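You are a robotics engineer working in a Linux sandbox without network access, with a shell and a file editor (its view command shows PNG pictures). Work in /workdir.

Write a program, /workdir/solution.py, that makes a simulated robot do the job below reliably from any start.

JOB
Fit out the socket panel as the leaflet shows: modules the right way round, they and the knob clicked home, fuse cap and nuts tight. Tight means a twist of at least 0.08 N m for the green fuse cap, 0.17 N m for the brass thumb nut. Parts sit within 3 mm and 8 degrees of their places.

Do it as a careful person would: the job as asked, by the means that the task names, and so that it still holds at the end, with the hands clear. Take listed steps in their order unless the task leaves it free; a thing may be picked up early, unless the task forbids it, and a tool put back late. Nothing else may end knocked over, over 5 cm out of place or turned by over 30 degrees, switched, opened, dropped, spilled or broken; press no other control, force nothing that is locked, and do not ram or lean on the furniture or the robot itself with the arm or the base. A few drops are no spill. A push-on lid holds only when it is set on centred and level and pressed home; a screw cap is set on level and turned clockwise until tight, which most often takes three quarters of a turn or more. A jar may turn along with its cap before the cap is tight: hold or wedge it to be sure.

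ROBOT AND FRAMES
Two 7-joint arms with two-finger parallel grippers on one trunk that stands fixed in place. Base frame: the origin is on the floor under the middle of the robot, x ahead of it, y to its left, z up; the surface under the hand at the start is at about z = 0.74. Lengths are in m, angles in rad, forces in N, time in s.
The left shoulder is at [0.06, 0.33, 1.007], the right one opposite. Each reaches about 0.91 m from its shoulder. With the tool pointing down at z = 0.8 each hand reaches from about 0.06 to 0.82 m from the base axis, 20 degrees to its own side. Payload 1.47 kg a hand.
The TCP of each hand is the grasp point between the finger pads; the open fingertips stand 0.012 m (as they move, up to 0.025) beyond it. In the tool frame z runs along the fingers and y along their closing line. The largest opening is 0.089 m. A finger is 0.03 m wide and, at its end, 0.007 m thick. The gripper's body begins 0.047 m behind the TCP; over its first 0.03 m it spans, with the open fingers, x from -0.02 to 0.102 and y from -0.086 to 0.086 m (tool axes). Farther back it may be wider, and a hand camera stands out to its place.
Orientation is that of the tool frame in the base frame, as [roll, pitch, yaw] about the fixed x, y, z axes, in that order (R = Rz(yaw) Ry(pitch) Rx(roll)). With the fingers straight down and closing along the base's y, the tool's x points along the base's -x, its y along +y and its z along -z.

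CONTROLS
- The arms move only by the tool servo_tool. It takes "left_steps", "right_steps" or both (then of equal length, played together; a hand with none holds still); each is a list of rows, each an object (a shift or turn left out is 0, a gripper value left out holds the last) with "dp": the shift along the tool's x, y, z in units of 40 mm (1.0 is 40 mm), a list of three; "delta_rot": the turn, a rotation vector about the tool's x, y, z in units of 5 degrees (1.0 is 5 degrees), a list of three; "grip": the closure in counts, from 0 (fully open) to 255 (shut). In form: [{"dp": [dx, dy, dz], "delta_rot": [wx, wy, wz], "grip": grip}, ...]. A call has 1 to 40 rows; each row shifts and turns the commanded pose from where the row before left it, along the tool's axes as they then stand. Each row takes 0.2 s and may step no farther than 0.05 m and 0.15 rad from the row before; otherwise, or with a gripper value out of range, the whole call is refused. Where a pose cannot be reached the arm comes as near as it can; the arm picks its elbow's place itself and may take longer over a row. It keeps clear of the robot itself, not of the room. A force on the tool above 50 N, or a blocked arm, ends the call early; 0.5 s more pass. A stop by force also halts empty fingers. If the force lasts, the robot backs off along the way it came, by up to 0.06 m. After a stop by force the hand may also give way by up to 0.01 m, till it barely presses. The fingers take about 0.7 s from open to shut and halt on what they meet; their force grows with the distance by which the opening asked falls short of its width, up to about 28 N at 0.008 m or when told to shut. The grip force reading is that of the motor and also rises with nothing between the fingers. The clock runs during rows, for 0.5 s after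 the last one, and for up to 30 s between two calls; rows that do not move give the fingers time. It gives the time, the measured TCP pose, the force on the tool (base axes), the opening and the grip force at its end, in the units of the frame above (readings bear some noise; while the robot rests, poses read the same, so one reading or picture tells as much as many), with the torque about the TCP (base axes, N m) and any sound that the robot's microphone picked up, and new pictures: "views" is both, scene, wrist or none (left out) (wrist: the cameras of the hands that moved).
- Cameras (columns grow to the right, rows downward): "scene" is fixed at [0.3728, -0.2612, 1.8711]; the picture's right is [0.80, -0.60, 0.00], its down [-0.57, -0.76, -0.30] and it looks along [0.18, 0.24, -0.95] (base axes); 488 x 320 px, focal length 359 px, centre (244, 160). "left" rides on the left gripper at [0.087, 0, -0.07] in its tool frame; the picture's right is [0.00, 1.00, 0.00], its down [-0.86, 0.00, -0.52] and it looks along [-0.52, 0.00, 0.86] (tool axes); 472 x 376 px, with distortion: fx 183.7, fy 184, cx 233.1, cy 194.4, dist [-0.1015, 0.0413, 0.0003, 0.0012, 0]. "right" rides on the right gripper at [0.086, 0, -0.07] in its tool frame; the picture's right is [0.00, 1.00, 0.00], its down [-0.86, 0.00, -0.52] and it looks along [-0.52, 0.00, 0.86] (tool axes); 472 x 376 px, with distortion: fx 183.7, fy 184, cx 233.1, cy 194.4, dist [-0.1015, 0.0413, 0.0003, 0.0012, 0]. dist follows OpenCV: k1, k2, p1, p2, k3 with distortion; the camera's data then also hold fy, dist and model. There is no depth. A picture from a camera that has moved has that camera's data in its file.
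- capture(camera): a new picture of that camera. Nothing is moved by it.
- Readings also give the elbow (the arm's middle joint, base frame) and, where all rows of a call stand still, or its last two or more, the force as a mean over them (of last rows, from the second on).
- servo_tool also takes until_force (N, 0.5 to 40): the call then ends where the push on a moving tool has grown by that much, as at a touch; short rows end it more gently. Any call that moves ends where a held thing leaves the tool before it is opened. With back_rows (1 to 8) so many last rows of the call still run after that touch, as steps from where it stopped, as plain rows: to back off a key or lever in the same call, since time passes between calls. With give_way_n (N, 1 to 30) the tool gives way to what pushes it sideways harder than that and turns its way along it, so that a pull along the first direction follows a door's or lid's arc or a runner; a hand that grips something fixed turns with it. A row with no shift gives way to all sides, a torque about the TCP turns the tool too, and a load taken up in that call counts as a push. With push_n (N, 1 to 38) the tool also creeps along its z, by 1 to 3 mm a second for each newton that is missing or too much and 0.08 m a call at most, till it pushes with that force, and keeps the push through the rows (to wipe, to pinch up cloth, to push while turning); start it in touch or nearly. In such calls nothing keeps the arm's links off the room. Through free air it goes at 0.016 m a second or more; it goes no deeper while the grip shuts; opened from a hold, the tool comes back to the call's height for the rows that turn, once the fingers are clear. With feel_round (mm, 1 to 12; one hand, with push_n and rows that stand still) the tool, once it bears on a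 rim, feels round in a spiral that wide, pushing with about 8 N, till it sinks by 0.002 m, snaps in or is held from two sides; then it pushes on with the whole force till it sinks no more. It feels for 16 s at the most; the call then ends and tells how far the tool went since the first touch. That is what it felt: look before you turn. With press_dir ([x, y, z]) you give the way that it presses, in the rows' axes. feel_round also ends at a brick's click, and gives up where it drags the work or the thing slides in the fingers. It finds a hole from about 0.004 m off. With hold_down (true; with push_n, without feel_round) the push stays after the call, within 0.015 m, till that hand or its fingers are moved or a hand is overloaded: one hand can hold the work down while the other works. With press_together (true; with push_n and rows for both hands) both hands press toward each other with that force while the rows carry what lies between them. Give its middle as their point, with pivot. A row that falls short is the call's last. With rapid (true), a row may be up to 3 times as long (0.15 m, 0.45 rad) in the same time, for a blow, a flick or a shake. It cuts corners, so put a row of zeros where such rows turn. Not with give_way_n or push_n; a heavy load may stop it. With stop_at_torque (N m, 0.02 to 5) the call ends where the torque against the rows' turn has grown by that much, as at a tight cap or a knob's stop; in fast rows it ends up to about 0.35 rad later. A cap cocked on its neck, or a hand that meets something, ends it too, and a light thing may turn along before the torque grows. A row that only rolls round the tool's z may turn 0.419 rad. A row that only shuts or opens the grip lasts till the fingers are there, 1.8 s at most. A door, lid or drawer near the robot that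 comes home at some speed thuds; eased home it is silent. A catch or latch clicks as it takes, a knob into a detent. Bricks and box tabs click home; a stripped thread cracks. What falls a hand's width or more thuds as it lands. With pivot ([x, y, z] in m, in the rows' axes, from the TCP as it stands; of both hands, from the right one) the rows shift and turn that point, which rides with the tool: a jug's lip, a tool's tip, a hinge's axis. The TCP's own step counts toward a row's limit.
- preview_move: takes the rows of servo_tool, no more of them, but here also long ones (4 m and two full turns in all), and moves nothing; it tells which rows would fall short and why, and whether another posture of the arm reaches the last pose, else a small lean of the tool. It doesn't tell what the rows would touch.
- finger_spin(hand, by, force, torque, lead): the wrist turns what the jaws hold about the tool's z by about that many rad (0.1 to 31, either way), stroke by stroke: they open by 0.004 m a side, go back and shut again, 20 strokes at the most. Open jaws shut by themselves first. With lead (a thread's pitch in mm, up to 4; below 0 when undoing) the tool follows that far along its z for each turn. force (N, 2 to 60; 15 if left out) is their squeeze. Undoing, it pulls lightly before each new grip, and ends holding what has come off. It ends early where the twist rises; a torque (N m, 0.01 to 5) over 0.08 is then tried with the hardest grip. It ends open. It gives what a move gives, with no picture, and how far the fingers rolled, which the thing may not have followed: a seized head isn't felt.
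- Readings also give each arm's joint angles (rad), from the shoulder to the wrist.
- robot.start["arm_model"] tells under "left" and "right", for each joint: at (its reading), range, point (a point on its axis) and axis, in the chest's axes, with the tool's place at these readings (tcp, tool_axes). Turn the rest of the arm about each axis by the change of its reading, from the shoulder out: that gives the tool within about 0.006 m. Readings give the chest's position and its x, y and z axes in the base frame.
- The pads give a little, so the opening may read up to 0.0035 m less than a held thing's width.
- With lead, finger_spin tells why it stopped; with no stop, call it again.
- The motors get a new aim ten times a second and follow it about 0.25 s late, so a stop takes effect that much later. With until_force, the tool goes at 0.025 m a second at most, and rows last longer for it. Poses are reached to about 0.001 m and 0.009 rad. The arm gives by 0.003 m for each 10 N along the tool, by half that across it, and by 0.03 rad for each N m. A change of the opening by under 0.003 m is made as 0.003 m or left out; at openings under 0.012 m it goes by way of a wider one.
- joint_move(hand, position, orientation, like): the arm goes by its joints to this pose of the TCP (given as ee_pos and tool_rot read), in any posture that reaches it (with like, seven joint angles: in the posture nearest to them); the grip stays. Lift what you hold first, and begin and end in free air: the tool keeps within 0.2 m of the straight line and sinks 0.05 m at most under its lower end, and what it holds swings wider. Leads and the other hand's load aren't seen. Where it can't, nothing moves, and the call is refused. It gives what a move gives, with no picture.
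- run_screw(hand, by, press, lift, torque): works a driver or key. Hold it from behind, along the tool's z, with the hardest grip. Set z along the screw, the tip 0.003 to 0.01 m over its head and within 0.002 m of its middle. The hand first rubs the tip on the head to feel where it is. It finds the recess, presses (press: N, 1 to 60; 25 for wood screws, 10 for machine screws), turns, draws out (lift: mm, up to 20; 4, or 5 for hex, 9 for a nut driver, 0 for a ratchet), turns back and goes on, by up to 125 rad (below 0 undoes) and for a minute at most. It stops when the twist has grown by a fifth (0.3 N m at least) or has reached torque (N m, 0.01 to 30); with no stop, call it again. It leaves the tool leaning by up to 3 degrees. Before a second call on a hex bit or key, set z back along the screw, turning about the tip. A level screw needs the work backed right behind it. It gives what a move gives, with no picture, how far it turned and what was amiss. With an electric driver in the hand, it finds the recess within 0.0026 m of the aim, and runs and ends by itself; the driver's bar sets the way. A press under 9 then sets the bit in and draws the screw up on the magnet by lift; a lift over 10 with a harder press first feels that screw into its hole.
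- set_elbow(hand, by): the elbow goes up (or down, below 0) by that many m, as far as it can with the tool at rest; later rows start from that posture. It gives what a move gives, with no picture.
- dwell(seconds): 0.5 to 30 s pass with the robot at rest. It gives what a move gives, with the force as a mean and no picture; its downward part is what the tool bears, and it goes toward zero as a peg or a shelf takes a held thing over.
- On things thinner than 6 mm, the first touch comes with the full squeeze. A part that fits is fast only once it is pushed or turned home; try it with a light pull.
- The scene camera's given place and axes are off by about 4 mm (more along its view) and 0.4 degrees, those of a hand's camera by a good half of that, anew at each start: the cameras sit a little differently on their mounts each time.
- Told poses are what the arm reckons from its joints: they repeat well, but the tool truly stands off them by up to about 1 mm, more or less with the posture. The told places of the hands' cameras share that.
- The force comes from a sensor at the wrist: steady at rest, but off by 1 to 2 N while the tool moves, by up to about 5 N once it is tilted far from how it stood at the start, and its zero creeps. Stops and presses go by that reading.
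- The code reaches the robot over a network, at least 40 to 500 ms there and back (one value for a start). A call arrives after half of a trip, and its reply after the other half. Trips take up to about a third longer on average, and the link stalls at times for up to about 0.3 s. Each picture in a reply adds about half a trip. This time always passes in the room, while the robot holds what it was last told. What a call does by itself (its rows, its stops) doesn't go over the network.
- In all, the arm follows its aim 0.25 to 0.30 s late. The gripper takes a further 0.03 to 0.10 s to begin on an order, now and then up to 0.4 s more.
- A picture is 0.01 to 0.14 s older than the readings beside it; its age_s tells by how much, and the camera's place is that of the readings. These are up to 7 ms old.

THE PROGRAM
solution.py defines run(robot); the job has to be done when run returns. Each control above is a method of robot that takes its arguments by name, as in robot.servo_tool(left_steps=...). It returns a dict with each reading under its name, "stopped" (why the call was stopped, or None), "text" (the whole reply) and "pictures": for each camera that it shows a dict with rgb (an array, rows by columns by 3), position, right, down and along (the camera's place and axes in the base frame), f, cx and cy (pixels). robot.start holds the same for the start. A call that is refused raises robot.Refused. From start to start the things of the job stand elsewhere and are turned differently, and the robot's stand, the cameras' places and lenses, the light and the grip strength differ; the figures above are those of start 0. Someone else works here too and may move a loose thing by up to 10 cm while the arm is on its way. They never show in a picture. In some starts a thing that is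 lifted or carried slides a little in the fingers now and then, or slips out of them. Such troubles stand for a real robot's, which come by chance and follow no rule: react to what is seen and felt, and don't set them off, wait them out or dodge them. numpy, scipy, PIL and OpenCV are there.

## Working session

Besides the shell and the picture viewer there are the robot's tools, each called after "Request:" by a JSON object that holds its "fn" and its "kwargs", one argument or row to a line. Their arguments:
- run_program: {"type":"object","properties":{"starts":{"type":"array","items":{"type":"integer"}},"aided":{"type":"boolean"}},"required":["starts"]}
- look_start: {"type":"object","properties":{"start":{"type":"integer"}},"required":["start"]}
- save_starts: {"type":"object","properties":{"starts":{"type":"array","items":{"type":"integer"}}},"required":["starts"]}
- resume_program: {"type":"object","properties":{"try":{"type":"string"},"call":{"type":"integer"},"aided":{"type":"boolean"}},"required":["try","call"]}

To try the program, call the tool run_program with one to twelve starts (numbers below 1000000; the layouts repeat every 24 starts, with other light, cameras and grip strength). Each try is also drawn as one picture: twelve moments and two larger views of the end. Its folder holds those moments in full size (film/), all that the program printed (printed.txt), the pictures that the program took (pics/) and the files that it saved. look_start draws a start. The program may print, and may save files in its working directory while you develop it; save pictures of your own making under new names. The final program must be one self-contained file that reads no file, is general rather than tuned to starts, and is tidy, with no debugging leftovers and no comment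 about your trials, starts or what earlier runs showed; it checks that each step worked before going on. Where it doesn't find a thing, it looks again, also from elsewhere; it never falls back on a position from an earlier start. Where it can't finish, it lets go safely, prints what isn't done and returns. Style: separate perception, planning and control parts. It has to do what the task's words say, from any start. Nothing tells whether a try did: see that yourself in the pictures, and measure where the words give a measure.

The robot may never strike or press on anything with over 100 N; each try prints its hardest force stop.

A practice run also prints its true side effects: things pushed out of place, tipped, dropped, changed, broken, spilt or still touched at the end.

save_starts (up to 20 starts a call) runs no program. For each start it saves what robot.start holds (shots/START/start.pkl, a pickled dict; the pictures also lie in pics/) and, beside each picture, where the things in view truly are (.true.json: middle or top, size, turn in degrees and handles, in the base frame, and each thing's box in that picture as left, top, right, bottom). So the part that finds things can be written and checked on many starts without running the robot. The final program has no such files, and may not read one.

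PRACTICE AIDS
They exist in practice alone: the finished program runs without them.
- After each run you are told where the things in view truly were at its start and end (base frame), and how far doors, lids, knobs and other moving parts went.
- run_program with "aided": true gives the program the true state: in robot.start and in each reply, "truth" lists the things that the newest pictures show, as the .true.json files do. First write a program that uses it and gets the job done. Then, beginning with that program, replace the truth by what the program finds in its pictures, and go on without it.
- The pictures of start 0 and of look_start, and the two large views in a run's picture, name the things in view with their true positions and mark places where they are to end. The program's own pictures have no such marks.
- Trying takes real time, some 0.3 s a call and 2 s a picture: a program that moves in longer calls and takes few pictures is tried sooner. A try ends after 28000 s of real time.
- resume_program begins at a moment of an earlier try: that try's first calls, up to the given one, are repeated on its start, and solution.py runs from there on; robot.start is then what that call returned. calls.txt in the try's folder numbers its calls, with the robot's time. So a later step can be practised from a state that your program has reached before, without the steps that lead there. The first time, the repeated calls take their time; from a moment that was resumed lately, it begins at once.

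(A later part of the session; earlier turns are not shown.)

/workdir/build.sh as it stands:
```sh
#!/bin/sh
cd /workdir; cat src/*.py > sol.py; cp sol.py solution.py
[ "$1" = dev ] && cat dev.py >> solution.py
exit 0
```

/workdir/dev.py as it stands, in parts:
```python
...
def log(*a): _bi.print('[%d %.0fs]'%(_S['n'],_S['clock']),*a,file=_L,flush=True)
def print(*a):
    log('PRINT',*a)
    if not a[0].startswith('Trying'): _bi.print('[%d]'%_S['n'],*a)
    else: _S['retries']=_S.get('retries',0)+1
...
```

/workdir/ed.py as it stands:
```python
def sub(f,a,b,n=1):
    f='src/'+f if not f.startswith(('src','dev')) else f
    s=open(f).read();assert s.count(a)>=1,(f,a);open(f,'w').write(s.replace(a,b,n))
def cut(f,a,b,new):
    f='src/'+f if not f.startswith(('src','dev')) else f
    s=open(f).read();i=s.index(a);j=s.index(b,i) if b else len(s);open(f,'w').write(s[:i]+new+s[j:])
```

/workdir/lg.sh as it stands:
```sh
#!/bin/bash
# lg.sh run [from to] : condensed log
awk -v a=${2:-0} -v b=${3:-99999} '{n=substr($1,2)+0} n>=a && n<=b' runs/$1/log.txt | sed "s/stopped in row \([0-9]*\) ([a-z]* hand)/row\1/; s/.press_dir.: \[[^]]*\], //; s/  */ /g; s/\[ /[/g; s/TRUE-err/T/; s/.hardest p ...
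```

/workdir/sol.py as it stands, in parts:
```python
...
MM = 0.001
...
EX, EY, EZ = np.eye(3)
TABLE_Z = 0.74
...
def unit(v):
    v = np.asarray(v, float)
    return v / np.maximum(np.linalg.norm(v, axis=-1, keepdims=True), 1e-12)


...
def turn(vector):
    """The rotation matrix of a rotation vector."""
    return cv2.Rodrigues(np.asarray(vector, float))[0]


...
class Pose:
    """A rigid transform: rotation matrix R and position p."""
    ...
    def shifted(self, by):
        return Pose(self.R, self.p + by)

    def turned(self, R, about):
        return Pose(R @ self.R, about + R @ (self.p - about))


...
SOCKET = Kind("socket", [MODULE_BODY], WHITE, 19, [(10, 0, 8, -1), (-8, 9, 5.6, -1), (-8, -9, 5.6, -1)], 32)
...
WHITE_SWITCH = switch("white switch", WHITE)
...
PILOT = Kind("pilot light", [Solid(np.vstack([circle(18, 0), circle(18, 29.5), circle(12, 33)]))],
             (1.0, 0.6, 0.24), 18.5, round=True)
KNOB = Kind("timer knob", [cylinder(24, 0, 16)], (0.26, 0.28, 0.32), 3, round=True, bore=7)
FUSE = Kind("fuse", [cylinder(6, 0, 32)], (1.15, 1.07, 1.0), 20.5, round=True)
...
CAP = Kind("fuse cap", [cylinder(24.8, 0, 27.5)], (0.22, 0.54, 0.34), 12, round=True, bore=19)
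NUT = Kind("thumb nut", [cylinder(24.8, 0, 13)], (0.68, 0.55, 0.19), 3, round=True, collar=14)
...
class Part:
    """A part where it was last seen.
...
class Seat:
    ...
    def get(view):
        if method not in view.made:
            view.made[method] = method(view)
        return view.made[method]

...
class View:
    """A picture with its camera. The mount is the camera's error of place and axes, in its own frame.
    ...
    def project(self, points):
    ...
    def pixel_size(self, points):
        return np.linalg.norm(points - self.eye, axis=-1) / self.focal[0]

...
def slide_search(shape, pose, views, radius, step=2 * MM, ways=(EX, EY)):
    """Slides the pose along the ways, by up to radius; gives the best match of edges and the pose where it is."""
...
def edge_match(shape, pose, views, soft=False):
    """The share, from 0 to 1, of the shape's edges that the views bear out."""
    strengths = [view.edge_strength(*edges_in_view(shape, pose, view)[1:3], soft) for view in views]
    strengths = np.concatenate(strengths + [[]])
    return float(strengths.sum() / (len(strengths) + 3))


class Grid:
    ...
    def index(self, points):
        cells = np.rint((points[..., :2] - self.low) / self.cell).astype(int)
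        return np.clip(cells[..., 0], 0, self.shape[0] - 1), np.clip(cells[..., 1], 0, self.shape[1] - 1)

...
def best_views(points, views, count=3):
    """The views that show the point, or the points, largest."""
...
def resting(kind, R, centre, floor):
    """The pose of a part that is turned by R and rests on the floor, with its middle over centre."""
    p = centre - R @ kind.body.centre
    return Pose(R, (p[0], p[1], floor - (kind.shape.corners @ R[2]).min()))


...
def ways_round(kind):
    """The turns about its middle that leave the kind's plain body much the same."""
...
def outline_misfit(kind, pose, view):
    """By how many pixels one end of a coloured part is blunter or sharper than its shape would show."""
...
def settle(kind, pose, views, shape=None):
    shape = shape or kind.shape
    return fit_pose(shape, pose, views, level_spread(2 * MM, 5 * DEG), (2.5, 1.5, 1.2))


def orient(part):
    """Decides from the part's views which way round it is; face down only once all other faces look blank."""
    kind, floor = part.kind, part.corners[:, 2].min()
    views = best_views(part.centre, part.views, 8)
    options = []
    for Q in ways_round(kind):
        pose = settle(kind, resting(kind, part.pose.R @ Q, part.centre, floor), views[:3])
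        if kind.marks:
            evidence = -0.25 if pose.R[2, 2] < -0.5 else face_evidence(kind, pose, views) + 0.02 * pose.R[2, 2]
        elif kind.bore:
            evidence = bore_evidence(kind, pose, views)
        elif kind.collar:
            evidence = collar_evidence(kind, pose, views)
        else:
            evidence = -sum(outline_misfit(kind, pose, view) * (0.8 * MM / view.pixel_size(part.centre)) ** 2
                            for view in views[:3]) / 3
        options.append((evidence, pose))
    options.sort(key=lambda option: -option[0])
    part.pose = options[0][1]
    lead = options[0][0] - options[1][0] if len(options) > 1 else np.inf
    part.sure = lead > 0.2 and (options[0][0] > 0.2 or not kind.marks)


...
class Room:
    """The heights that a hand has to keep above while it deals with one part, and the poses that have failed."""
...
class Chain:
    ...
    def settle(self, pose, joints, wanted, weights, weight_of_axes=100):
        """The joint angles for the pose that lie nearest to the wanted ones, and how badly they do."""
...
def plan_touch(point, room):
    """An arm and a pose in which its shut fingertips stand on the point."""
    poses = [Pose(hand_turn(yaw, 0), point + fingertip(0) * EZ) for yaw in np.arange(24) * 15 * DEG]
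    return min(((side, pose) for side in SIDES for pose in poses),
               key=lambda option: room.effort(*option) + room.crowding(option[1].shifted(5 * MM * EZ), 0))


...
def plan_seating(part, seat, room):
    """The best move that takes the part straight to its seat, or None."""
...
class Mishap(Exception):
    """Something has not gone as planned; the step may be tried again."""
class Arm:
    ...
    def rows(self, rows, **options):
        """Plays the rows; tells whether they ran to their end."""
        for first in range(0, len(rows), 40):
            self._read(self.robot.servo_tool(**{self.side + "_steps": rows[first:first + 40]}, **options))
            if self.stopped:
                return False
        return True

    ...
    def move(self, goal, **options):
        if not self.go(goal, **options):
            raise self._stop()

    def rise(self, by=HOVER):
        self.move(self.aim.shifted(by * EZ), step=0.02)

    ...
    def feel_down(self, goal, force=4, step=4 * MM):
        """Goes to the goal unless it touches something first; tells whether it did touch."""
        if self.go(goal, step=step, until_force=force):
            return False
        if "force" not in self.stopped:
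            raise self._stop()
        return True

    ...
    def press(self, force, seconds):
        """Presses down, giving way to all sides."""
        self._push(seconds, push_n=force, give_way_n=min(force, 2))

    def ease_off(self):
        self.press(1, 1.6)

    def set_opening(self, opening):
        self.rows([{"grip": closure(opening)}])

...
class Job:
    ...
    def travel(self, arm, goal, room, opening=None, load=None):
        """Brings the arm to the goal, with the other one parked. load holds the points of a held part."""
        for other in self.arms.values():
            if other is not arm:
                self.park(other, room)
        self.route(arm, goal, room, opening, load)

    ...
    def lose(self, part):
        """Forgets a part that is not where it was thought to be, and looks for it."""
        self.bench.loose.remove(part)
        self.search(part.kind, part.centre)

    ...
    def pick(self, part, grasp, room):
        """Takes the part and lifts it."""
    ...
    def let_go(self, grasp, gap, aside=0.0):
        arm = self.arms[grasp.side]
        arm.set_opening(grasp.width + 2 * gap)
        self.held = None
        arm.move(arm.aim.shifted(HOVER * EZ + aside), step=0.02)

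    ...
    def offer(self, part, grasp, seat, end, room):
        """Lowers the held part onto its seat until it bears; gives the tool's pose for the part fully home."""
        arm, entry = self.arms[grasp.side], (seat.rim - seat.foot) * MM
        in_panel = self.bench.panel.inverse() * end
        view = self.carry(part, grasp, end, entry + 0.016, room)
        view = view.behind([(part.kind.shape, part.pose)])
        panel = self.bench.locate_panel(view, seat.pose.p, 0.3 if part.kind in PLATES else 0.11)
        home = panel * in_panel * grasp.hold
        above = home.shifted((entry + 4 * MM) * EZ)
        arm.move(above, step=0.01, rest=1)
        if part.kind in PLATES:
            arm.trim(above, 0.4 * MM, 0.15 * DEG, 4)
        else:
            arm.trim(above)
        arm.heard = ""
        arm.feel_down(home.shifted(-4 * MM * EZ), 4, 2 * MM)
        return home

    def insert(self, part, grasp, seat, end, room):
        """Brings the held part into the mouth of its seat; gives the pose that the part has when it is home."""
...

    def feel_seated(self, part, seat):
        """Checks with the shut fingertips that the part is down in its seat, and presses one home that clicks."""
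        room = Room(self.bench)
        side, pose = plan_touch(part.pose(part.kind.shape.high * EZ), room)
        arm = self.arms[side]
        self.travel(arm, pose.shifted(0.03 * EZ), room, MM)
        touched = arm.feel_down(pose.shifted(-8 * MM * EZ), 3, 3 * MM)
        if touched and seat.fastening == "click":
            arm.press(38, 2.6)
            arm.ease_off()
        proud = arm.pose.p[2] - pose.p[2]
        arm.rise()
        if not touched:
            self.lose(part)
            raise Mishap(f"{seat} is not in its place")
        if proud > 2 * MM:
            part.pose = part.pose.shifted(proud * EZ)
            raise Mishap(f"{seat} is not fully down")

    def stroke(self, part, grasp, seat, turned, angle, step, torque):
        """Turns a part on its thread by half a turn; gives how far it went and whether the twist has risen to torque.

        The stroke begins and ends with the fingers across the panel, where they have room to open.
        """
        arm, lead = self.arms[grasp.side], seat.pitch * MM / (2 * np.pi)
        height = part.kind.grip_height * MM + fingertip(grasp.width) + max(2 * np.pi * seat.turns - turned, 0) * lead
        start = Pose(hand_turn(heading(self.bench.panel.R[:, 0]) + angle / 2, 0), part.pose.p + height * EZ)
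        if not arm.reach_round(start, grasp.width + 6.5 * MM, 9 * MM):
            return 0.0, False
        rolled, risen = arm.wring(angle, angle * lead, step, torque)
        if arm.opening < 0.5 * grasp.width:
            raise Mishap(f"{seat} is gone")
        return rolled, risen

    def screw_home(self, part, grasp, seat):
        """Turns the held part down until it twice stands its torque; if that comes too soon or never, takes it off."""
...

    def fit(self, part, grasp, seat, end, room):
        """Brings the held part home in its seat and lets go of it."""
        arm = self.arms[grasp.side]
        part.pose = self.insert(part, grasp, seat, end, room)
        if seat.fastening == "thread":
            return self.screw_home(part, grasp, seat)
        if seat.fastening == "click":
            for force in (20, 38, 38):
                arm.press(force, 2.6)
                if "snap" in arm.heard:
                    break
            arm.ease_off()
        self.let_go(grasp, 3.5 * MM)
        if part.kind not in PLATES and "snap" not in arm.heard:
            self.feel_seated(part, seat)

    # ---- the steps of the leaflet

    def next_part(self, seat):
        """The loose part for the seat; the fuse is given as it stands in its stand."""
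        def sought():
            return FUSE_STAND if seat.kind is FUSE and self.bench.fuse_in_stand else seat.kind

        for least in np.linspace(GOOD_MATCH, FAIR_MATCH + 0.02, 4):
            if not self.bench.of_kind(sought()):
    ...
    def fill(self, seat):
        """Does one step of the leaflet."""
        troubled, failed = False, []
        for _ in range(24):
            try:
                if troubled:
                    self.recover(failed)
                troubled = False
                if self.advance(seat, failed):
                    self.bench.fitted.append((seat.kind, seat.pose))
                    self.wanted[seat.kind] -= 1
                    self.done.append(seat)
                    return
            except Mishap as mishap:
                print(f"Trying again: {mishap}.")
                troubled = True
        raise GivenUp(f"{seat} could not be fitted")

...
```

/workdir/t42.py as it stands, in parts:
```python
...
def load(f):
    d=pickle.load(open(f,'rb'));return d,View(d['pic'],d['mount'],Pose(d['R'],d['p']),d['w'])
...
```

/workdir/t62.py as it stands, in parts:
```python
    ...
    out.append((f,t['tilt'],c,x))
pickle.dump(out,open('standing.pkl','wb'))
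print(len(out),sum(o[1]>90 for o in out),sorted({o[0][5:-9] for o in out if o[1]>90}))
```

```bash
cd /workdir && cat > t63.py <<'E'
import pickle,cv2,numpy as np
from sol import *
D=pickle.load(open('standing.pkl','rb'));T=[];rows=[]
for f,tilt,c,d in sorted(D,key=lambda o:-o[1]):
    v=View(d['pic'],d['mount'],Pose(d['R'],d['p']),d['w'])
    if not best_views(c,[v]): continue
    P=[settle(PILOT,resting(PILOT,Q,c,TABLE_Z),[v]) for Q in ways_round(PILOT)]
    e=[edge_match(PILOT.shape,p,[v]) for p in P];m=[outline_misfit(PILOT,p,v) for p in P]
    fa=unit(v.eye-c)[2];rows.append((tilt,fa,v.pixel_size(c)*1000,e[0]-e[1],m[1]-m[0]))
    u,w=v.project(c);r=int(.022/v.pixel_size(c))
    im=np.uint8(np.clip(d['pic']['rgb'][...,::-1]*(200/np.percentile(d['pic']['rgb'],70)),0,255))
    cr=cv2.resize(cv2.getRectSubPix(im,(2*r,2*r),(float(u),float(w))),(160,160),interpolation=cv2.INTER_CUBIC)
    cv2.putText(cr,'%d f%.2f e%.2f m%.2f'%(tilt,fa,*rows[-1][3:]),(1,154),0,.38,(255,0,0),1);T.append(cr)
T=T[:9]+T[9::3][:21]
cv2.imwrite('v/standing.png',np.vstack([np.hstack(T[k:k+10]) for k in range(0,30,10)]))
np.set_printoptions(precision=2,suppress=True,linewidth=200);A=np.array(rows)
for s in(A[:,0]>90,A[:,0]<90): print(np.sort(A[s,3]),np.sort(A[s,4]),sep='\n')
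E
python3 t63.py
```

```text
[-0.18 -0.18 -0.18 -0.17 -0.15 -0.14 -0.1  -0.09 -0.08]
[-0.02 -0.02 -0.02 -0.01 -0.01  0.01  0.01  0.02  0.03]
[-0.01 -0.   -0.    0.01  0.06  0.07  0.07  0.07  0.07  0.07  0.08  0.08  0.08  0.08  0.08  0.08  0.08  0.08  0.09  0.09  0.09  0.09  0.09  0.09  0.09  0.09  0.1   0.1   0.1   0.1   0.1   0.1   0.1
  0.1   0.1   0.11  0.11  0.11  0.11  0.11  0.11  0.11  0.11  0.12  0.12  0.12  0.12  0.12  0.12  0.13  0.13  0.13  0.14  0.14  0.14  0.14  0.14  0.15  0.15  0.16  0.16  0.16  0.17  0.18  0.2 ]
[-0.03 -0.03 -0.03 -0.03 -0.03 -0.03 -0.03 -0.03 -0.02 -0.02 -0.02 -0.02 -0.02 -0.02 -0.02 -0.01 -0.01 -0.01 -0.01 -0.01 -0.01 -0.01 -0.01 -0.01 -0.01 -0.01 -0.01 -0.01 -0.   -0.   -0.   -0.   -0.
  0.    0.    0.    0.    0.01  0.01  0.01  0.01  0.01  0.01  0.01  0.01  0.01  0.01  0.01  0.01  0.01  0.02  0.02  0.02  0.02  0.02  0.02  0.02  0.02  0.02  0.03  0.03  0.03  0.03  0.03  0.04]
```

View /workdir/v/standing.png

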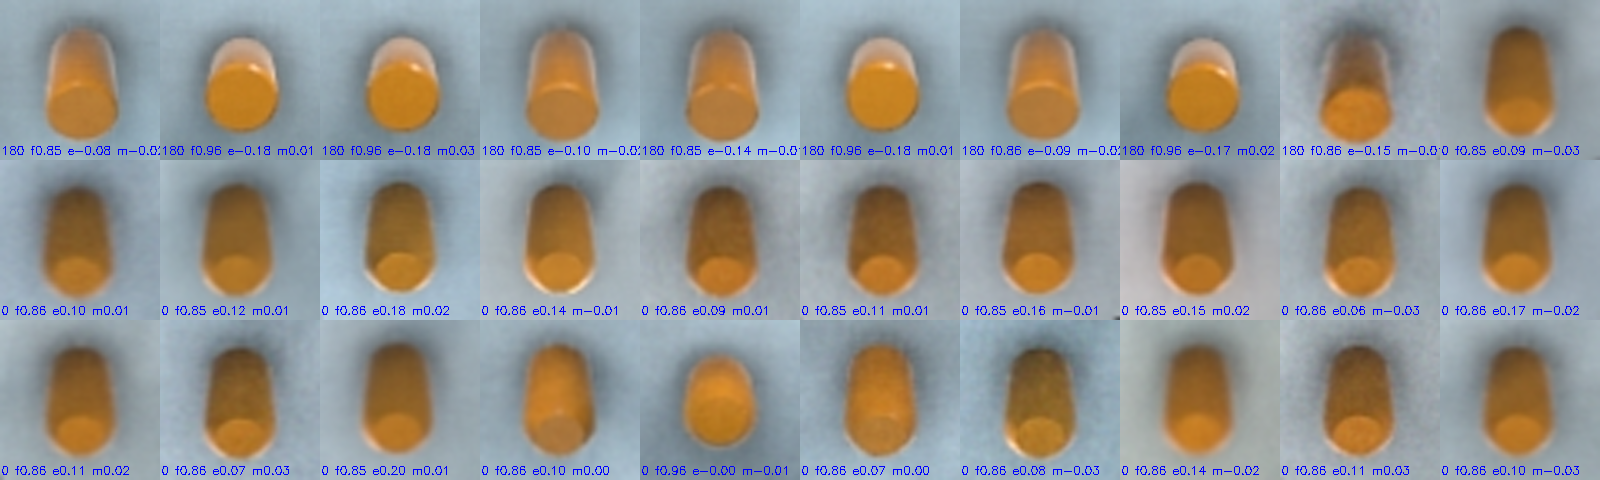

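```bash
cd /workdir && cat ed.py && cat > e.py <<'E'
from ed import *
J,C,P='src/50_job.py','src/40_control.py','src/27_parts.py'
def rep(f,a,b):
    s=open(f).read();assert s.count(a)==1,(f,a,s.count(a));open(f,'w').write(s.replace(a,b))
rep(P,'''def orient(part):''','''def chamfer_evidence(kind, pose, views):
    """The higher, the better the views bear out which end is chamfered: by its edges standing, by its outline lying."""
    weights = [(0.8 * MM / view.pixel_size(pose(kind.body.centre))) ** 2 for view in views]
    if abs(pose.R[2, 2]) > 0.5:
        return 1.7 * np.dot(weights, [edge_match(kind.shape, settle(kind, pose, [view]), [view]) for view in views])
    return -np.dot(weights, [outline_misfit(kind, pose, view) for view in views]) / 3


def orient(part):''')
rep(P,'''            evidence = -sum(outline_misfit(kind, pose, view) * (0.8 * MM / view.pixel_size(part.centre)) ** 2
                            for view in views[:3]) / 3
''','''            evidence = chamfer_evidence(kind, pose, views[:3])
''')
rep(C,'''    def set_opening(self, opening):''','''    def is_caught(self):
        """Whether the held part is stopped on a short way to the side."""
        start = self.aim
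        caught = self.feel_down(start * Pose(p=3.5 * MM * EY), 4, 0.5 * MM)
        self.move(start)
        return caught

    def set_opening(self, opening):''')
rep(J,'''        arm.heard = ""
''','''        for either in self.arms.values():
            either.heard = ""
''')
s=open(J).read();a=s.index('    def feel_seated(');b=s.index('    def stroke(')
s=s[:a]+'''    def feel_top(self, part, seat):
        """Feels with the shut fingertips how far the part stands proud of its place; one that clicks is pressed."""
        room = Room(self.bench)
        side, pose = plan_touch(part.pose(part.kind.shape.high * EZ), room)
        arm = self.arms[side]
        self.travel(arm, pose.shifted(0.03 * EZ), room, MM)
        touched = arm.feel_down(pose.shifted(-8 * MM * EZ), 3, 3 * MM)
        if touched and seat.fastening == "click":
            arm.press(38, 2.6)
            arm.ease_off()
        proud = max(arm.pose.p[2] - pose.p[2], 0)
        arm.rise()
        if not touched:
            self.lose(part)
            raise Mishap(f"{seat} is not in its place")
        part.pose = part.pose.shifted(proud * EZ)
        return proud

    def has_snapped(self):
        return any("snap" in arm.heard for arm in self.arms.values())

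    def click_home(self, part, grasp, seat):
        """Presses the held part until it is heard to snap in, at last from above; if it never does, takes it out."""
        arm = self.arms[grasp.side]
        for force in (20, 38, 38):
            arm.press(force, 2.6)
            if self.has_snapped():
                break
        arm.ease_off()
        if not self.has_snapped() and not arm.is_caught():
            raise Mishap(f"{seat} has missed its place")
        self.let_go(grasp, 3.5 * MM)
        if not self.has_snapped():
            self.feel_top(part, seat)
        if not self.has_snapped():
            room = Room(self.bench, part)
            self.pick(part, plan_seating(part, seat, room).grasp, room)
            raise Mishap(f"{seat} did not click home")

'''+s[b:]
a=s.index('    def fit(');b=s.index('    # ---- the steps of the leaflet')
s=s[:a]+'''    def fit(self, part, grasp, seat, end, room):
        """Brings the held part home in its seat and lets go of it."""
        part.pose = self.insert(part, grasp, seat, end, room)
        if seat.fastening == "thread":
            self.screw_home(part, grasp, seat)
        elif seat.fastening == "click":
            self.click_home(part, grasp, seat)
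        else:
            self.let_go(grasp, 3.5 * MM)
            if part.kind is FUSE and self.feel_top(part, seat) > 2 * MM:
                raise Mishap(f"{seat} is not fully down")

'''+s[b:]
open(J,'w').write(s)
E
python3 e.py && ./build.sh dev && cat > exp_miss.py <<'E'

# injected faults: an unseen slide along the line of sight, once per kind; the pilot believed the wrong way round once
_X=dict(kinds=set(),grasp=None,seat=None,flipped=False)
_offer=Job.offer;_fh=find_held
def _offer2(s,part,grasp,seat,end,room):
    _X['mode']=None
    if part.kind in (SOCKET,WHITE_SWITCH,KNOB,FUSE,CAP,NUT) and part.kind not in _X['kinds']:
        _X['kinds'].add(part.kind);_X.update(grasp=grasp,mode='shift')
    elif grasp is _X['grasp']: _X['mode']='same'
    try: return _offer(s,part,grasp,seat,end,room)
    finally: _X['mode']=None
Job.offer=_offer2
def find_held(kind,expected,view):
    if _X.get('mode')=='same': return expected
    r=_fh(kind,expected,view)
    if _X.get('mode')=='shift':
        log('INJECT slide',kind.name);return r.shifted(view.tool.R@np.array([-3.9,0,7])*MM)
    return r
_insp=Job.inspect
def _insp2(s,part):
    _insp(s,part)
    if part.kind is PILOT and not _X['flipped']:
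        _X['flipped']=True;log('INJECT flip');part.pose=part.pose.turned(turn(np.pi*EZ),part.centre)
Job.inspect=_insp2
E
cat exp_miss.py >> solution.py; python3 -c "import solution"; cat > t64.py <<'E'
import pickle,numpy as np,collections
from sol import *
D=pickle.load(open('standing.pkl','rb'));C=collections.Counter()
for f,tilt,c,d in D:
    v=View(d['pic'],d['mount'],Pose(d['R'],d['p']),d['w'])
    for Q in ways_round(PILOT):
        p=Part(PILOT,resting(PILOT,Q,c+np.random.normal(0,.001,3),TABLE_Z),views=[v]);orient(p)
        C[tilt>90,'right' if p.upright==(tilt<90) else 'WRONG',bool(p.sure)]+=1
print(C)
p=Part(PILOT,resting(PILOT,np.eye(3),c,TABLE_Z),views=[]);orient(p);print(p.sure)
E
python3 t64.py
```

```text
def sub(f,a,b,n=1):
    f='src/'+f if not f.startswith(('src','dev')) else f
    s=open(f).read();assert s.count(a)>=1,(f,a);open(f,'w').write(s.replace(a,b,n))
def cut(f,a,b,new):
    f='src/'+f if not f.startswith(('src','dev')) else f
    s=open(f).read();i=s.index(a);j=s.index(b,i) if b else len(s);open(f,'w').write(s[:i]+new+s[j:])
Counter({(False, 'right', False): 101, (False, 'right', True): 16, (False, 'WRONG', False): 13, (True, 'right', True): 8, (True, 'right', False): 6, (True, 'WRONG', False): 4})
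False
```

```bash
cd /workdir && cat > t65.py <<'E'
import pickle,numpy as np,collections
from sol import *
D=pickle.load(open('standing.pkl','rb'));rng=np.random.default_rng(0);R=collections.defaultdict(list)
for f,tilt,c,d in D:
    v=View(d['pic'],d['mount'],Pose(d['R'],d['p']),d['w'])
    for k in range(3):
        n=c+rng.normal(0,.0013,3);P=[settle(PILOT,resting(PILOT,Q,n,TABLE_Z),[v]) for Q in ways_round(PILOT)];s=1 if tilt<90 else -1
        for name,fn in dict(settle=lambda p:edge_match(PILOT.shape,settle(PILOT,p,[v]),[v]),slide=lambda p:slide_search(PILOT.shape,p,[v],4*MM,.3*MM)[0],
             both=lambda p:edge_match(PILOT.shape,slide_search(PILOT.shape,p,[v],4*MM,.3*MM)[1],[v])).items():
            R[name,tilt>90].append(s*(fn(P[0])-fn(P[1])))
    R['w',0].append((.8*MM/v.pixel_size(c))**2)
for k in sorted(R): print(k,np.percentile(R[k],[0,2,5,10,25,50,90]).round(3))
E
python3 t65.py
```

```text
('both', False) [-0.045 -0.032 -0.008  0.047  0.077  0.09   0.109]
('both', True) [-0.027 -0.002  0.023  0.027  0.11   0.128  0.179]
('settle', False) [-0.11  -0.053 -0.028  0.002  0.077  0.096  0.17 ]
('settle', True) [-0.004 -0.002  0.007  0.028  0.066  0.16   0.219]
('slide', False) [-0.045 -0.044 -0.026  0.002  0.027  0.035  0.046]
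('slide', True) [-0.014  0.004  0.021  0.026  0.071  0.08   0.111]
('w', 0) [0.727 0.747 0.752 0.755 0.772 0.795 0.831]
```

```bash
cd /workdir && cat > t65.py <<'E'
import pickle,numpy as np,collections
from sol import *
D=pickle.load(open('standing.pkl','rb'));rng=np.random.default_rng(0)
for f,tilt,c,d in D:
    v=View(d['pic'],d['mount'],Pose(d['R'],d['p']),d['w']);r=[]
    for k in range(4):
        n=c+rng.normal(0,.0013,3);P=[settle(PILOT,resting(PILOT,Q,n,TABLE_Z),[v]) for Q in ways_round(PILOT)];s=1 if tilt<90 else -1
        fn=lambda p:edge_match(PILOT.shape,slide_search(PILOT.shape,p,[v],4*MM,.3*MM)[1],[v])
        r.append(s*(fn(P[0])-fn(P[1])))
    if min(r)<.05: print(f,tilt,'%.2f'%unit(v.eye-c)[2],np.round(r,2))
E
python3 t65.py
```

```text
runs/029_start32/v060.pkl 0 0.86 [0.09 0.1  0.09 0.  ]
runs/032_start65/v040.pkl 0 0.85 [ 0.1   0.09  0.1  -0.01]
runs/039_start31/v052.pkl 0 0.96 [ 0.01 -0.01 -0.01 -0.01]
runs/039_start31/v053.pkl 0 0.86 [0.06 0.05 0.04 0.06]
runs/039_start31/v054.pkl 0 0.96 [-0.04 -0.04 -0.04 -0.04]
runs/039_start31/v055.pkl 0 0.96 [-0.04 -0.03 -0.04 -0.05]
runs/039_start31/v056.pkl 0 0.86 [0.05 0.05 0.05 0.05]
runs/039_start31/v057.pkl 0 0.86 [0.04 0.03 0.03 0.03]
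runs/039_start31/v058.pkl 0 0.96 [-0.01 -0.01 -0.01 -0.01]
runs/039_start32/v065.pkl 180 0.86 [0.02 0.02 0.1  0.02]
runs/039_start88/v061.pkl 0 0.86 [0.03 0.07 0.05 0.03]
```

```bash
cd /workdir && cat > e.py <<'E'
from ed import *
cut('27_parts.py','def chamfer_evidence','def orient(','''def chamfer_evidence(kind, pose, views):
    """The higher, the better the views bear out which end of the part is chamfered.

    Lying, it shows in the outline; standing, only in the edges of the top, and only to a slanting view.
    """
    centre = pose(kind.body.centre)
    weights = {view: (0.8 * MM / view.pixel_size(centre)) ** 2 for view in views}
    if abs(pose.R[2, 2]) < 0.5:
        return -sum(weights[view] * outline_misfit(kind, pose, view) for view in views[:3]) / 3
    fits = {view: slide_search(kind.shape, pose, [view], 5 * MM, 0.3 * MM)[1] for view in views
            if unit(view.eye - centre)[2] < 0.92}
    return 2.5 * sum(weights[view] * edge_match(kind.shape, fit, [view]) for view, fit in fits.items())


''')
sub('27_parts.py','chamfer_evidence(kind, pose, views[:3])','chamfer_evidence(kind, pose, views)')
E
python3 e.py && ./build.sh dev && cat exp_miss.py >> solution.py && python3 t64.py; awk 'length>120' sol.py
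```

```text
Counter({(False, 'right', False): 91, (False, 'right', True): 35, (True, 'right', True): 8, (True, 'right', False): 6, (False, 'WRONG', False): 4, (True, 'WRONG', False): 4})
False
```

Request:
{"fn": "run_program", "kwargs": {
  "starts": [161,157,167,149],
  "aided": true
}}

```text
start 161: the program ran to its end; ended at 1975 s after 1083 calls; force stops 2, the hardest at 65 N; side effects: none; picture: runs/046_start161/film.png
truly, at the start (base frame, m): white cartridge fuse middle [0.782, 0.292, 0.76], turned 60.0 degrees; narrow cover plate middle [0.7, 0.02, 0.756], turned -90.0 degrees; wide cover plate middle [0.78, 0.02, 0.756], turned -90.0 degrees; white socket module middle [0.499, -0.269, 0.756], turned -75.0 degrees; white socket module middle [0.441, -0.334, 0.756], turned -86.0 degrees; white socket module middle [0.606, -0.31, 0.756], turned -86.0 degrees; grey charger module middle [0.557, -0.412, 0.756], turned 159.0 degrees; blue timer module middle [0.682, -0.311, 0.761], turned -69.0 degrees; white switch module middle [0.441, 0.205, 0.757], turned -121.0 degrees; white switch module middle [0.365, 0.38, 0.751], turned 60.0 degrees; white switch module middle [0.472, 0.324, 0.757], turned -107.0 degrees; white switch module middle [0.584, 0.314, 0.757], turned -67.0 degrees; red switch module middle [0.666, 0.303, 0.751], turned 66.0 degrees; amber pilot light middle [0.82, 0.403, 0.749], turned -169.0 degrees; black timer knob middle [0.704, -0.403, 0.748], turned -8.0 degrees; green fuse cap middle [0.76, 0.408, 0.754], turned 83.0 degrees
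truly, at the end (base frame, m): narrow cover plate middle [0.529, 0.02, 0.774], turned -90.0 degrees; wide cover plate middle [0.596, 0.02, 0.774], turned -90.0 degrees; white socket module middle [0.596, 0.049, 0.77], turned -90.0 degrees; white socket module middle [0.596, -0.008, 0.77], turned -90.0 degrees; white socket module middle [0.596, -0.065, 0.77], turned -90.0 degrees; grey charger module middle [0.596, -0.122, 0.77], turned -90.0 degrees; blue timer module middle [0.596, 0.106, 0.775], turned -90.0 degrees; white switch module middle [0.529, -0.122, 0.771], turned -90.0 degrees; white switch module middle [0.529, 0.049, 0.771], turned -90.0 degrees; white switch module middle [0.529, -0.065, 0.771], turned -90.0 degrees; white switch module middle [0.529, -0.008, 0.771], turned -89.0 degrees; red switch module middle [0.529, 0.163, 0.771], turned -90.0 degrees; amber pilot light middle [0.529, 0.106, 0.771], turned -102.0 degrees; black timer knob middle [0.596, 0.106, 0.795], turned 129.0 degrees; green fuse cap middle [0.596, 0.163, 0.793], turned 62.0 degrees; brass thumb nut middle [0.529, -0.17, 0.784], turned 84.0 degrees
[1083] The panel is fitted out.
done 20 calls 1083 views 124 clock 1974.5 real 1793 elbow y -0.355 retries 4

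start 157: the program ran to its end; ended at 2970 s after 1402 calls; force stops 1, the hardest at 50 N; side effects: none; picture: runs/046_start157/film.png
truly, at the start (base frame, m): white cartridge fuse middle [0.755, 0.297, 0.76], turned 90.0 degrees; narrow cover plate middle [0.7, 0.02, 0.756], turned -90.0 degrees; wide cover plate middle [0.78, 0.02, 0.756], turned -90.0 degrees; white socket module middle [0.452, -0.213, 0.756], turned -75.0 degrees; white socket module middle [0.507, -0.325, 0.756], turned -119.0 degrees; white socket module middle [0.574, -0.276, 0.756], turned -88.0 degrees; grey charger module middle [0.706, -0.468, 0.756], turned 88.0 degrees; blue timer module middle [0.674, -0.26, 0.761], turned -46.0 degrees; white switch module middle [0.446, 0.246, 0.757], turned -55.0 degrees; white switch module middle [0.529, 0.409, 0.751], turned 114.0 degrees; white switch module middle [0.506, 0.311, 0.757], turned -92.0 degrees; white switch module middle [0.455, 0.296, 0.757], turned -86.0 degrees; red switch module middle [0.677, 0.286, 0.751], turned -141.0 degrees; amber pilot light middle [0.553, 0.355, 0.749], turned -161.0 degrees; black timer knob middle [0.652, -0.338, 0.748], turned 115.0 degrees; green fuse cap middle [0.658, 0.367, 0.754], turned 116.0 degrees
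truly, at the end (base frame, m): narrow cover plate middle [0.529, 0.02, 0.774], turned -90.0 degrees; wide cover plate middle [0.596, 0.021, 0.774], turned -90.0 degrees; white socket module middle [0.596, 0.049, 0.77], turned -90.0 degrees; white socket module middle [0.596, -0.065, 0.77], turned -89.0 degrees; white socket module middle [0.596, -0.008, 0.77], turned -90.0 degrees; grey charger module middle [0.596, -0.122, 0.77], turned -90.0 degrees; blue timer module middle [0.596, 0.106, 0.775], turned -90.0 degrees; white switch module middle [0.529, -0.122, 0.771], turned -90.0 degrees; white switch module middle [0.529, 0.049, 0.771], turned -90.0 degrees; white switch module middle [0.529, -0.065, 0.771], turned -90.0 degrees; white switch module middle [0.529, -0.008, 0.771], turned -90.0 degrees; red switch module middle [0.529, 0.163, 0.771], turned -89.0 degrees; amber pilot light middle [0.529, 0.106, 0.771], turned -158.0 degrees; black timer knob middle [0.596, 0.106, 0.795], turned 161.0 degrees; green fuse cap middle [0.596, 0.163, 0.793], turned 89.0 degrees; brass thumb nut middle [0.596, -0.17, 0.784], turned 158.0 degrees
[1402] The panel is fitted out.
done 20 calls 1402 views 171 clock 2970.0 real 2572 elbow y -0.3841 retries 7

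start 167: the program ran to its end; ended at 2074 s after 1130 calls; force stops 0; side effects: none; picture: runs/046_start167/film.png
truly, at the start (base frame, m): narrow cover plate middle [0.694, -0.071, 0.756], turned -87.0 degrees; wide cover plate middle [0.774, -0.066, 0.756], turned -87.0 degrees; white socket module middle [0.423, -0.334, 0.756], turned -111.0 degrees; white socket module middle [0.453, -0.412, 0.756], turned 81.0 degrees; white socket module middle [0.532, -0.355, 0.756], turned -116.0 degrees; grey charger module middle [0.609, -0.455, 0.756], turned -87.0 degrees; blue timer module middle [0.68, -0.359, 0.761], turned -16.0 degrees; white switch module middle [0.42, 0.158, 0.757], turned -115.0 degrees; white switch module middle [0.37, 0.235, 0.751], turned 36.0 degrees; white switch module middle [0.507, 0.235, 0.757], turned -69.0 degrees; white switch module middle [0.622, 0.194, 0.757], turned -80.0 degrees; red switch module middle [0.673, 0.169, 0.757], turned -77.0 degrees; amber pilot light middle [0.737, 0.224, 0.749], turned -168.0 degrees; black timer knob middle [0.751, -0.415, 0.748], turned 78.0 degrees; green fuse cap middle [0.754, 0.29, 0.754], turned -141.0 degrees; brass thumb nut middle [0.765, -0.358, 0.746], turned 94.0 degrees
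truly, at the end (base frame, m): narrow cover plate middle [0.529, -0.08, 0.774], turned -90.0 degrees; wide cover plate middle [0.597, -0.08, 0.774], turned -90.0 degrees; white socket module middle [0.596, -0.051, 0.77], turned -90.0 degrees; white socket module middle [0.596, -0.165, 0.77], turned -90.0 degrees; white socket module middle [0.596, -0.108, 0.77], turned -90.0 degrees; grey charger module middle [0.596, -0.222, 0.77], turned -90.0 degrees; blue timer module middle [0.596, 0.006, 0.775], turned -90.0 degrees; white switch module middle [0.529, -0.222, 0.771], turned -91.0 degrees; white switch module middle [0.529, -0.165, 0.771], turned -91.0 degrees; white switch module middle [0.529, -0.108, 0.771], turned -90.0 degrees; white switch module middle [0.529, -0.051, 0.771], turned -90.0 degrees; red switch module middle [0.529, 0.063, 0.771], turned -90.0 degrees; amber pilot light middle [0.529, 0.006, 0.771], turned 4.0 degrees; black timer knob middle [0.596, 0.006, 0.795], turned 134.0 degrees; green fuse cap middle [0.596, 0.063, 0.793], turned 93.0 degrees; brass thumb nut middle [0.529, 0.11, 0.784], turned 125.0 degrees
[1130] The panel is fitted out.
done 20 calls 1130 views 114 clock 2073.8 real 1922 elbow y -0.38 retries 5

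start 149: the program ran to its end; ended at 1825 s after 1083 calls; force stops 1, the hardest at 50 N; side effects: none; picture: runs/046_start149/film.png
truly, at the start (base frame, m): narrow cover plate middle [0.707, 0.022, 0.756], turned -87.0 degrees; wide cover plate middle [0.787, 0.026, 0.756], turned -87.0 degrees; white socket module middle [0.549, -0.291, 0.756], turned -103.0 degrees; white socket module middle [0.437, -0.413, 0.756], turned -31.0 degrees; white socket module middle [0.621, -0.252, 0.756], turned -180.0 degrees; grey charger module middle [0.694, -0.441, 0.756], turned 176.0 degrees; blue timer module middle [0.688, -0.239, 0.761], turned -147.0 degrees; white switch module middle [0.425, 0.228, 0.757], turned -88.0 degrees; white switch module middle [0.518, 0.4, 0.751], turned -109.0 degrees; white switch module middle [0.575, 0.298, 0.757], turned -65.0 degrees; white switch module middle [0.491, 0.284, 0.751], turned -102.0 degrees; red switch module middle [0.696, 0.323, 0.757], turned -110.0 degrees; amber pilot light middle [0.878, 0.324, 0.749], turned -122.0 degrees; black timer knob middle [0.559, -0.376, 0.748], turned 83.0 degrees; green fuse cap middle [0.918, 0.372, 0.754], turned 175.0 degrees; brass thumb nut middle [0.675, -0.299, 0.746], turned 83.0 degrees
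truly, at the end (base frame, m): narrow cover plate middle [0.529, 0.02, 0.774], turned -90.0 degrees; wide cover plate middle [0.596, 0.02, 0.774], turned -90.0 degrees; white socket module middle [0.596, 0.049, 0.77], turned -90.0 degrees; white socket module middle [0.596, -0.065, 0.77], turned -90.0 degrees; white socket module middle [0.596, -0.008, 0.77], turned -90.0 degrees; grey charger module middle [0.596, -0.122, 0.77], turned -90.0 degrees; blue timer module middle [0.596, 0.106, 0.775], turned -90.0 degrees; white switch module middle [0.529, -0.122, 0.771], turned -91.0 degrees; white switch module middle [0.529, 0.049, 0.771], turned -89.0 degrees; white switch module middle [0.529, -0.008, 0.771], turned -90.0 degrees; white switch module middle [0.529, -0.065, 0.771], turned -90.0 degrees; red switch module middle [0.529, 0.163, 0.771], turned -90.0 degrees; amber pilot light middle [0.529, 0.106, 0.771], turned 18.0 degrees; black timer knob middle [0.596, 0.106, 0.795], turned 133.0 degrees; green fuse cap middle [0.596, 0.163, 0.793], turned 73.0 degrees; brass thumb nut middle [0.529, -0.17, 0.784], turned 88.0 degrees
[1083] The panel is fitted out.
done 20 calls 1083 views 108 clock 1825.2 real 1625 elbow y -0.376 retries 5
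```

```bash
cd /workdir && ./build.sh; for s in 161 157 167 149; do echo "== $s"; ./lg.sh 046_start$s | grep "INJECT\|PRINT\|SEARCHED\|ORIENT\|above 50\|force on the tool\|hardest" | sed 's/Trying again: //; s/array//; s/\(ORIENT [A-Za-z]* \[[^]]*\]\).*/\1/' | cut -c1-150; done
```

```text
== 161
50 INJECT slide socket
65 l 13 {push_n: 38, gw: 2} p [592.6 50.2 824.3] F [-0.9 0.3 2.1] w0.0 [row13: the force on the tool passed its limit at 50 N (the readings are from a
88 SEARCHED socket [(0.65, , ([603.6, -310.1, 756. ]), T [-2.4 -0.1 0. ] yaw -86.0 tilt 0 foot 0.74), (0.62, , array([440.3, -333.2, 756. ]), TRUE-err
88 PRINT the socket is not where it was.
104 SEARCHED socket [(0.65, , ([603.6, -310.1, 756. ]), T [-2.4 -0.1 0. ] yaw -86.0 tilt 0 foot 0.74), (0.62, , array([440.3, -333.2, 756. ]), TRUE-er
130 SEARCHED socket [(0.65, , ([603.6, -310.1, 756. ]), T [-2.4 -0.1 0. ] yaw -86.0 tilt 0 foot 0.74), (0.62, , array([440.3, -333.2, 756. ]), TRUE-er
147 SEARCHED socket [(0.65, , ([603.6, -310.1, 756. ]), T [-2.4 -0.1 0. ] yaw -86.0 tilt 0 foot 0.74), (0.62, , array([440.3, -333.2, 756. ]), TRUE-er
147 PRINT the fingers did not close on the socket as planned.
281 INJECT slide white switch
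353 ORIENT True [0.5 0.9 -0. ]
401 ORIENT True [-1. -0.2 -0. ]
401 INJECT flip
471 PRINT the pilot light at 86 mm in the narrow row has missed its place.
492 SEARCHED pilot light [(0.40, , ([403.8, -4.3, 756.5]), T [-1.2 -1.3 0.5] yaw -87.0 tilt 180 foot 0.74)]
495 ORIENT True [0. -0. -1.]
562 ORIENT True [0.4 0.9 0. ]
631 INJECT slide timer knob
646 l 13 {push_n: 38, gw: 2} p [596.7 98.8 827.5] F [0. -1. -1.2] w0.0 [row6: the force on the tool passed its limit at 65 N (the readings are from af
668 SEARCHED timer knob [(0.37, P, ([608.8, 114.8, 798.1]), T [0.8 -0.2 0.1] yaw 39.0 tilt 27 foot 0.786)]
668 PRINT the timer knob is not where it was.
683 SEARCHED timer knob [(0.35, P, ([608.7, 115.1, 798.4]), T [0.7 0.1 0.4] yaw 39.0 tilt 27 foot 0.786)]
709 SEARCHED timer knob [(0.52, , ([404.6, -3.2, 748. ]), T [0.6 -1.2 -0. ] yaw 113.0 tilt 0 foot 0.74)]
743 INJECT slide fuse
766 INJECT slide fuse cap
857 INJECT slide thumb nut
1083 PRINT The panel is fitted out.
== 157
49 INJECT slide socket
65 l 8 {push_n: 1, gw: 1} p [593.7 50.9 824.9] F [1. -0.7 0.6] w0.0 [row3: the force on the tool passed its limit at 50 N (the readings are from after
87 SEARCHED socket [(0.64, , ([573.5, -275.3, 756. ]), T [-0.5 0.7 -0. ] yaw -88.0 tilt 0 foot 0.74), (0.59, , array([506.6, -324.7, 756. ]), TRUE-err
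87 PRINT the socket is not where it was.
103 SEARCHED socket [(0.64, , ([573.5, -275.3, 756. ]), T [-0.5 0.7 -0. ] yaw -88.0 tilt 0 foot 0.74), (0.59, , array([506.6, -324.7, 756. ]), TRUE-er
129 SEARCHED socket [(0.64, , ([573.5, -275.3, 756. ]), T [-0.5 0.7 -0. ] yaw -88.0 tilt 0 foot 0.74), (0.59, , array([506.6, -324.7, 756. ]), TRUE-er
262 INJECT slide white switch
313 SEARCHED white switch [(0.60, , ([528.9, 407.9, 751. ]), ), (0.59, , array([504.6, 311.3, 755.5]), T [-1.4 0.3 0.5] yaw -92.0 tilt 0 foot 0.74), (
313 PRINT the white switch is not where it was.
328 SEARCHED white switch [(0.60, , ([528.9, 407.9, 751. ]), ), (0.59, , array([504.6, 311.3, 755.5]), T [-1.4 0.3 0.5] yaw -92.0 tilt 0 foot 0.74), (
353 SEARCHED white switch [(0.60, , ([528.9, 407.9, 751. ]), ), (0.59, , array([504.6, 311.3, 755.5]), ), (0.50, , array([454.3, 296.3, 755.5]), T [-0
356 ORIENT False [0.5 0.9 0. ]
358 ORIENT True [0.5 0.9 0. ]
414 SEARCHED white switch [(0.60, , ([528.9, 407.9, 751. ]), T [-0.9 0.6 0. ] yaw 114.0 tilt 90 foot 0.74), (0.59, , array([504.6, 311.3, 755.5]), TRU
414 PRINT the white switch is not where it was.
529 ORIENT False [-0.9 -0.3 -0. ]
533 ORIENT True [-0.9 -0.3 -0. ]
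533 INJECT flip
583 PRINT the pilot light at 86 mm in the narrow row has missed its place.
604 SEARCHED pilot light [(0.37, , ([406.7, -4.3, 756.5]), T [-0.3 -0.3 0.5] yaw 76.0 tilt 180 foot 0.74)]
607 ORIENT True [-0. -0. -1.]
673 ORIENT True [-0.8 -0.6 -0. ]
757 INJECT slide timer knob
765 PRINT the timer knob at 86 mm in the wide row has missed its place.
787 SEARCHED timer knob [(0.61, , ([398.4, -0.8, 748. ]), T [0.4 0.2 -0. ] yaw 144.0 tilt 0 foot 0.74)]
822 INJECT slide fuse
844 INJECT slide fuse cap
891 PRINT the fuse cap at 142 mm in the wide row did not screw down.
911 SEARCHED fuse cap [(0.62, , ([416.6, -17.8, 752.4]), T [-0.4 0.2 -0.6] yaw -126.0 tilt 90 foot 0.737)]
913 ORIENT True [0.8 -0.6 -0. ]
1055 INJECT slide thumb nut
1060 PRINT the thumb nut at -190 mm in the narrow row is gone.
1071 SEARCHED thumb nut [(0.56, , ([845.1, -174.8, 746.5]), T [0.1 0.2 0.5] yaw 21.0 tilt 0 foot 0.74), (0.51, , array([842.6, -225.2, 746.5]), ), (0.
1103 SEARCHED thumb nut [(0.56, , ([845.1, -174.8, 746.5]), T [0.1 0.2 0.5] yaw 21.0 tilt 0 foot 0.74), (0.51, , array([842.6, -225.2, 746.5]), ), (0.
1131 SEARCHED thumb nut [(0.56, , ([845.1, -174.8, 746.5]), T [0.1 0.2 0.5] yaw 21.0 tilt 0 foot 0.74), (0.51, , array([842.6, -225.2, 746.5]), ), (0.
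1134 ORIENT True [-0. 0. 1.]
1402 PRINT The panel is fitted out.
== 167
50 INJECT slide socket
69 ORIENT False [0. 0. 1.]
73 PRINT the socket at 28 mm in the wide row did not click home.
92 SEARCHED socket [(0.68, , ([532.3, -354.7, 756. ]), T [0.3 0.3 -0. ] yaw -116.0 tilt 0 foot 0.74), (0.61, , array([453.1, -411.4, 756. ]), TRUE-err
238 INJECT slide white switch
246 PRINT the white switch at -142 mm in the narrow row has missed its place.
267 SEARCHED white switch [(0.63, , ([507.4, 235.6, 755.5]), T [0.4 0.6 0.4] yaw -69.0 tilt 0 foot 0.74), (0.56, , array([622.7, 194.3, 755.5]), TRUE-
295 ORIENT True [0.8 0.6 -0. ]
391 ORIENT True [-1. -0.2 -0. ]
391 INJECT flip
457 PRINT the pilot light at 86 mm in the narrow row has missed its place.
477 SEARCHED pilot light [(0.44, , ([407.6, -4.6, 756.5]), T [0.6 0.4 0.5] yaw -88.0 tilt 180 foot 0.74)]
480 ORIENT False [-0. -0. -1.]
482 ORIENT False [0. -0. -1.]
484 ORIENT False [0. -0. -1.]
486 ORIENT True [0. -0. -1.]
596 INJECT slide timer knob
604 PRINT the timer knob at 86 mm in the wide row has missed its place.
626 SEARCHED timer knob [(0.64, , ([403.3, -0.1, 748. ]), T [0.3 -0.1 -0. ] yaw 119.0 tilt 0 foot 0.74)]
660 INJECT slide fuse
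684 INJECT slide fuse cap
731 PRINT the fuse cap at 142 mm in the wide row did not screw down.
751 SEARCHED fuse cap [(0.58, , ([420.7, -19.1, 752.4]), T [-0.3 0.9 -0.6] yaw 44.0 tilt 90 foot 0.737)]
884 ORIENT True [-0. 0. 1.]
922 INJECT slide thumb nut
1130 PRINT The panel is fitted out.
== 149
51 INJECT slide socket
71 ORIENT False [0. -0. 1.]
75 PRINT the socket at 28 mm in the wide row did not click home.
94 SEARCHED socket [(0.65, , ([620.6, -251.9, 756. ]), T [-0.4 0.1 -0. ] yaw -180.0 tilt 0 foot 0.74), (0.64, , array([436.8, -411.9, 756. ]), TRUE-er
230 INJECT slide white switch
250 ORIENT True [1. 0. -0.]
250 PRINT the white switch lies another way round.
270 PRINT the white switch has been moved.
274 ORIENT False [-1. 0. 0.]
276 ORIENT True [-1. -0. 0.]
321 ORIENT True [-0.2 -1. 0. ]
392 ORIENT True [-0.3 -0.9 0. ]
443 ORIENT True [-0.5 -0.8 -0. ]
443 INJECT flip
521 l 8 {push_n: 1, gw: 1} p [525.5 107.4 811.4] F [0.2 0.5 0.3] w0.0 [row3: the force on the tool passed its limit at 50 N (the readings are from aft
529 PRINT the pilot light at 86 mm in the narrow row did not click home.
549 SEARCHED pilot light [(0.41, , ([404.9, -4. , 756.5]), T [-0.1 -1. 0.5] yaw -110.0 tilt 180 foot 0.74)]
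552 ORIENT True [-0. -0. -1.]
659 INJECT slide timer knob
667 PRINT the timer knob at 86 mm in the wide row has missed its place.
689 SEARCHED timer knob [(0.65, , ([400.4, -0.5, 748. ]), T [-0.6 0.5 -0. ] yaw 120.0 tilt 0 foot 0.74)]
724 INJECT slide fuse
772 INJECT slide fuse cap
862 INJECT slide thumb nut
1083 PRINT The panel is fitted out.
```

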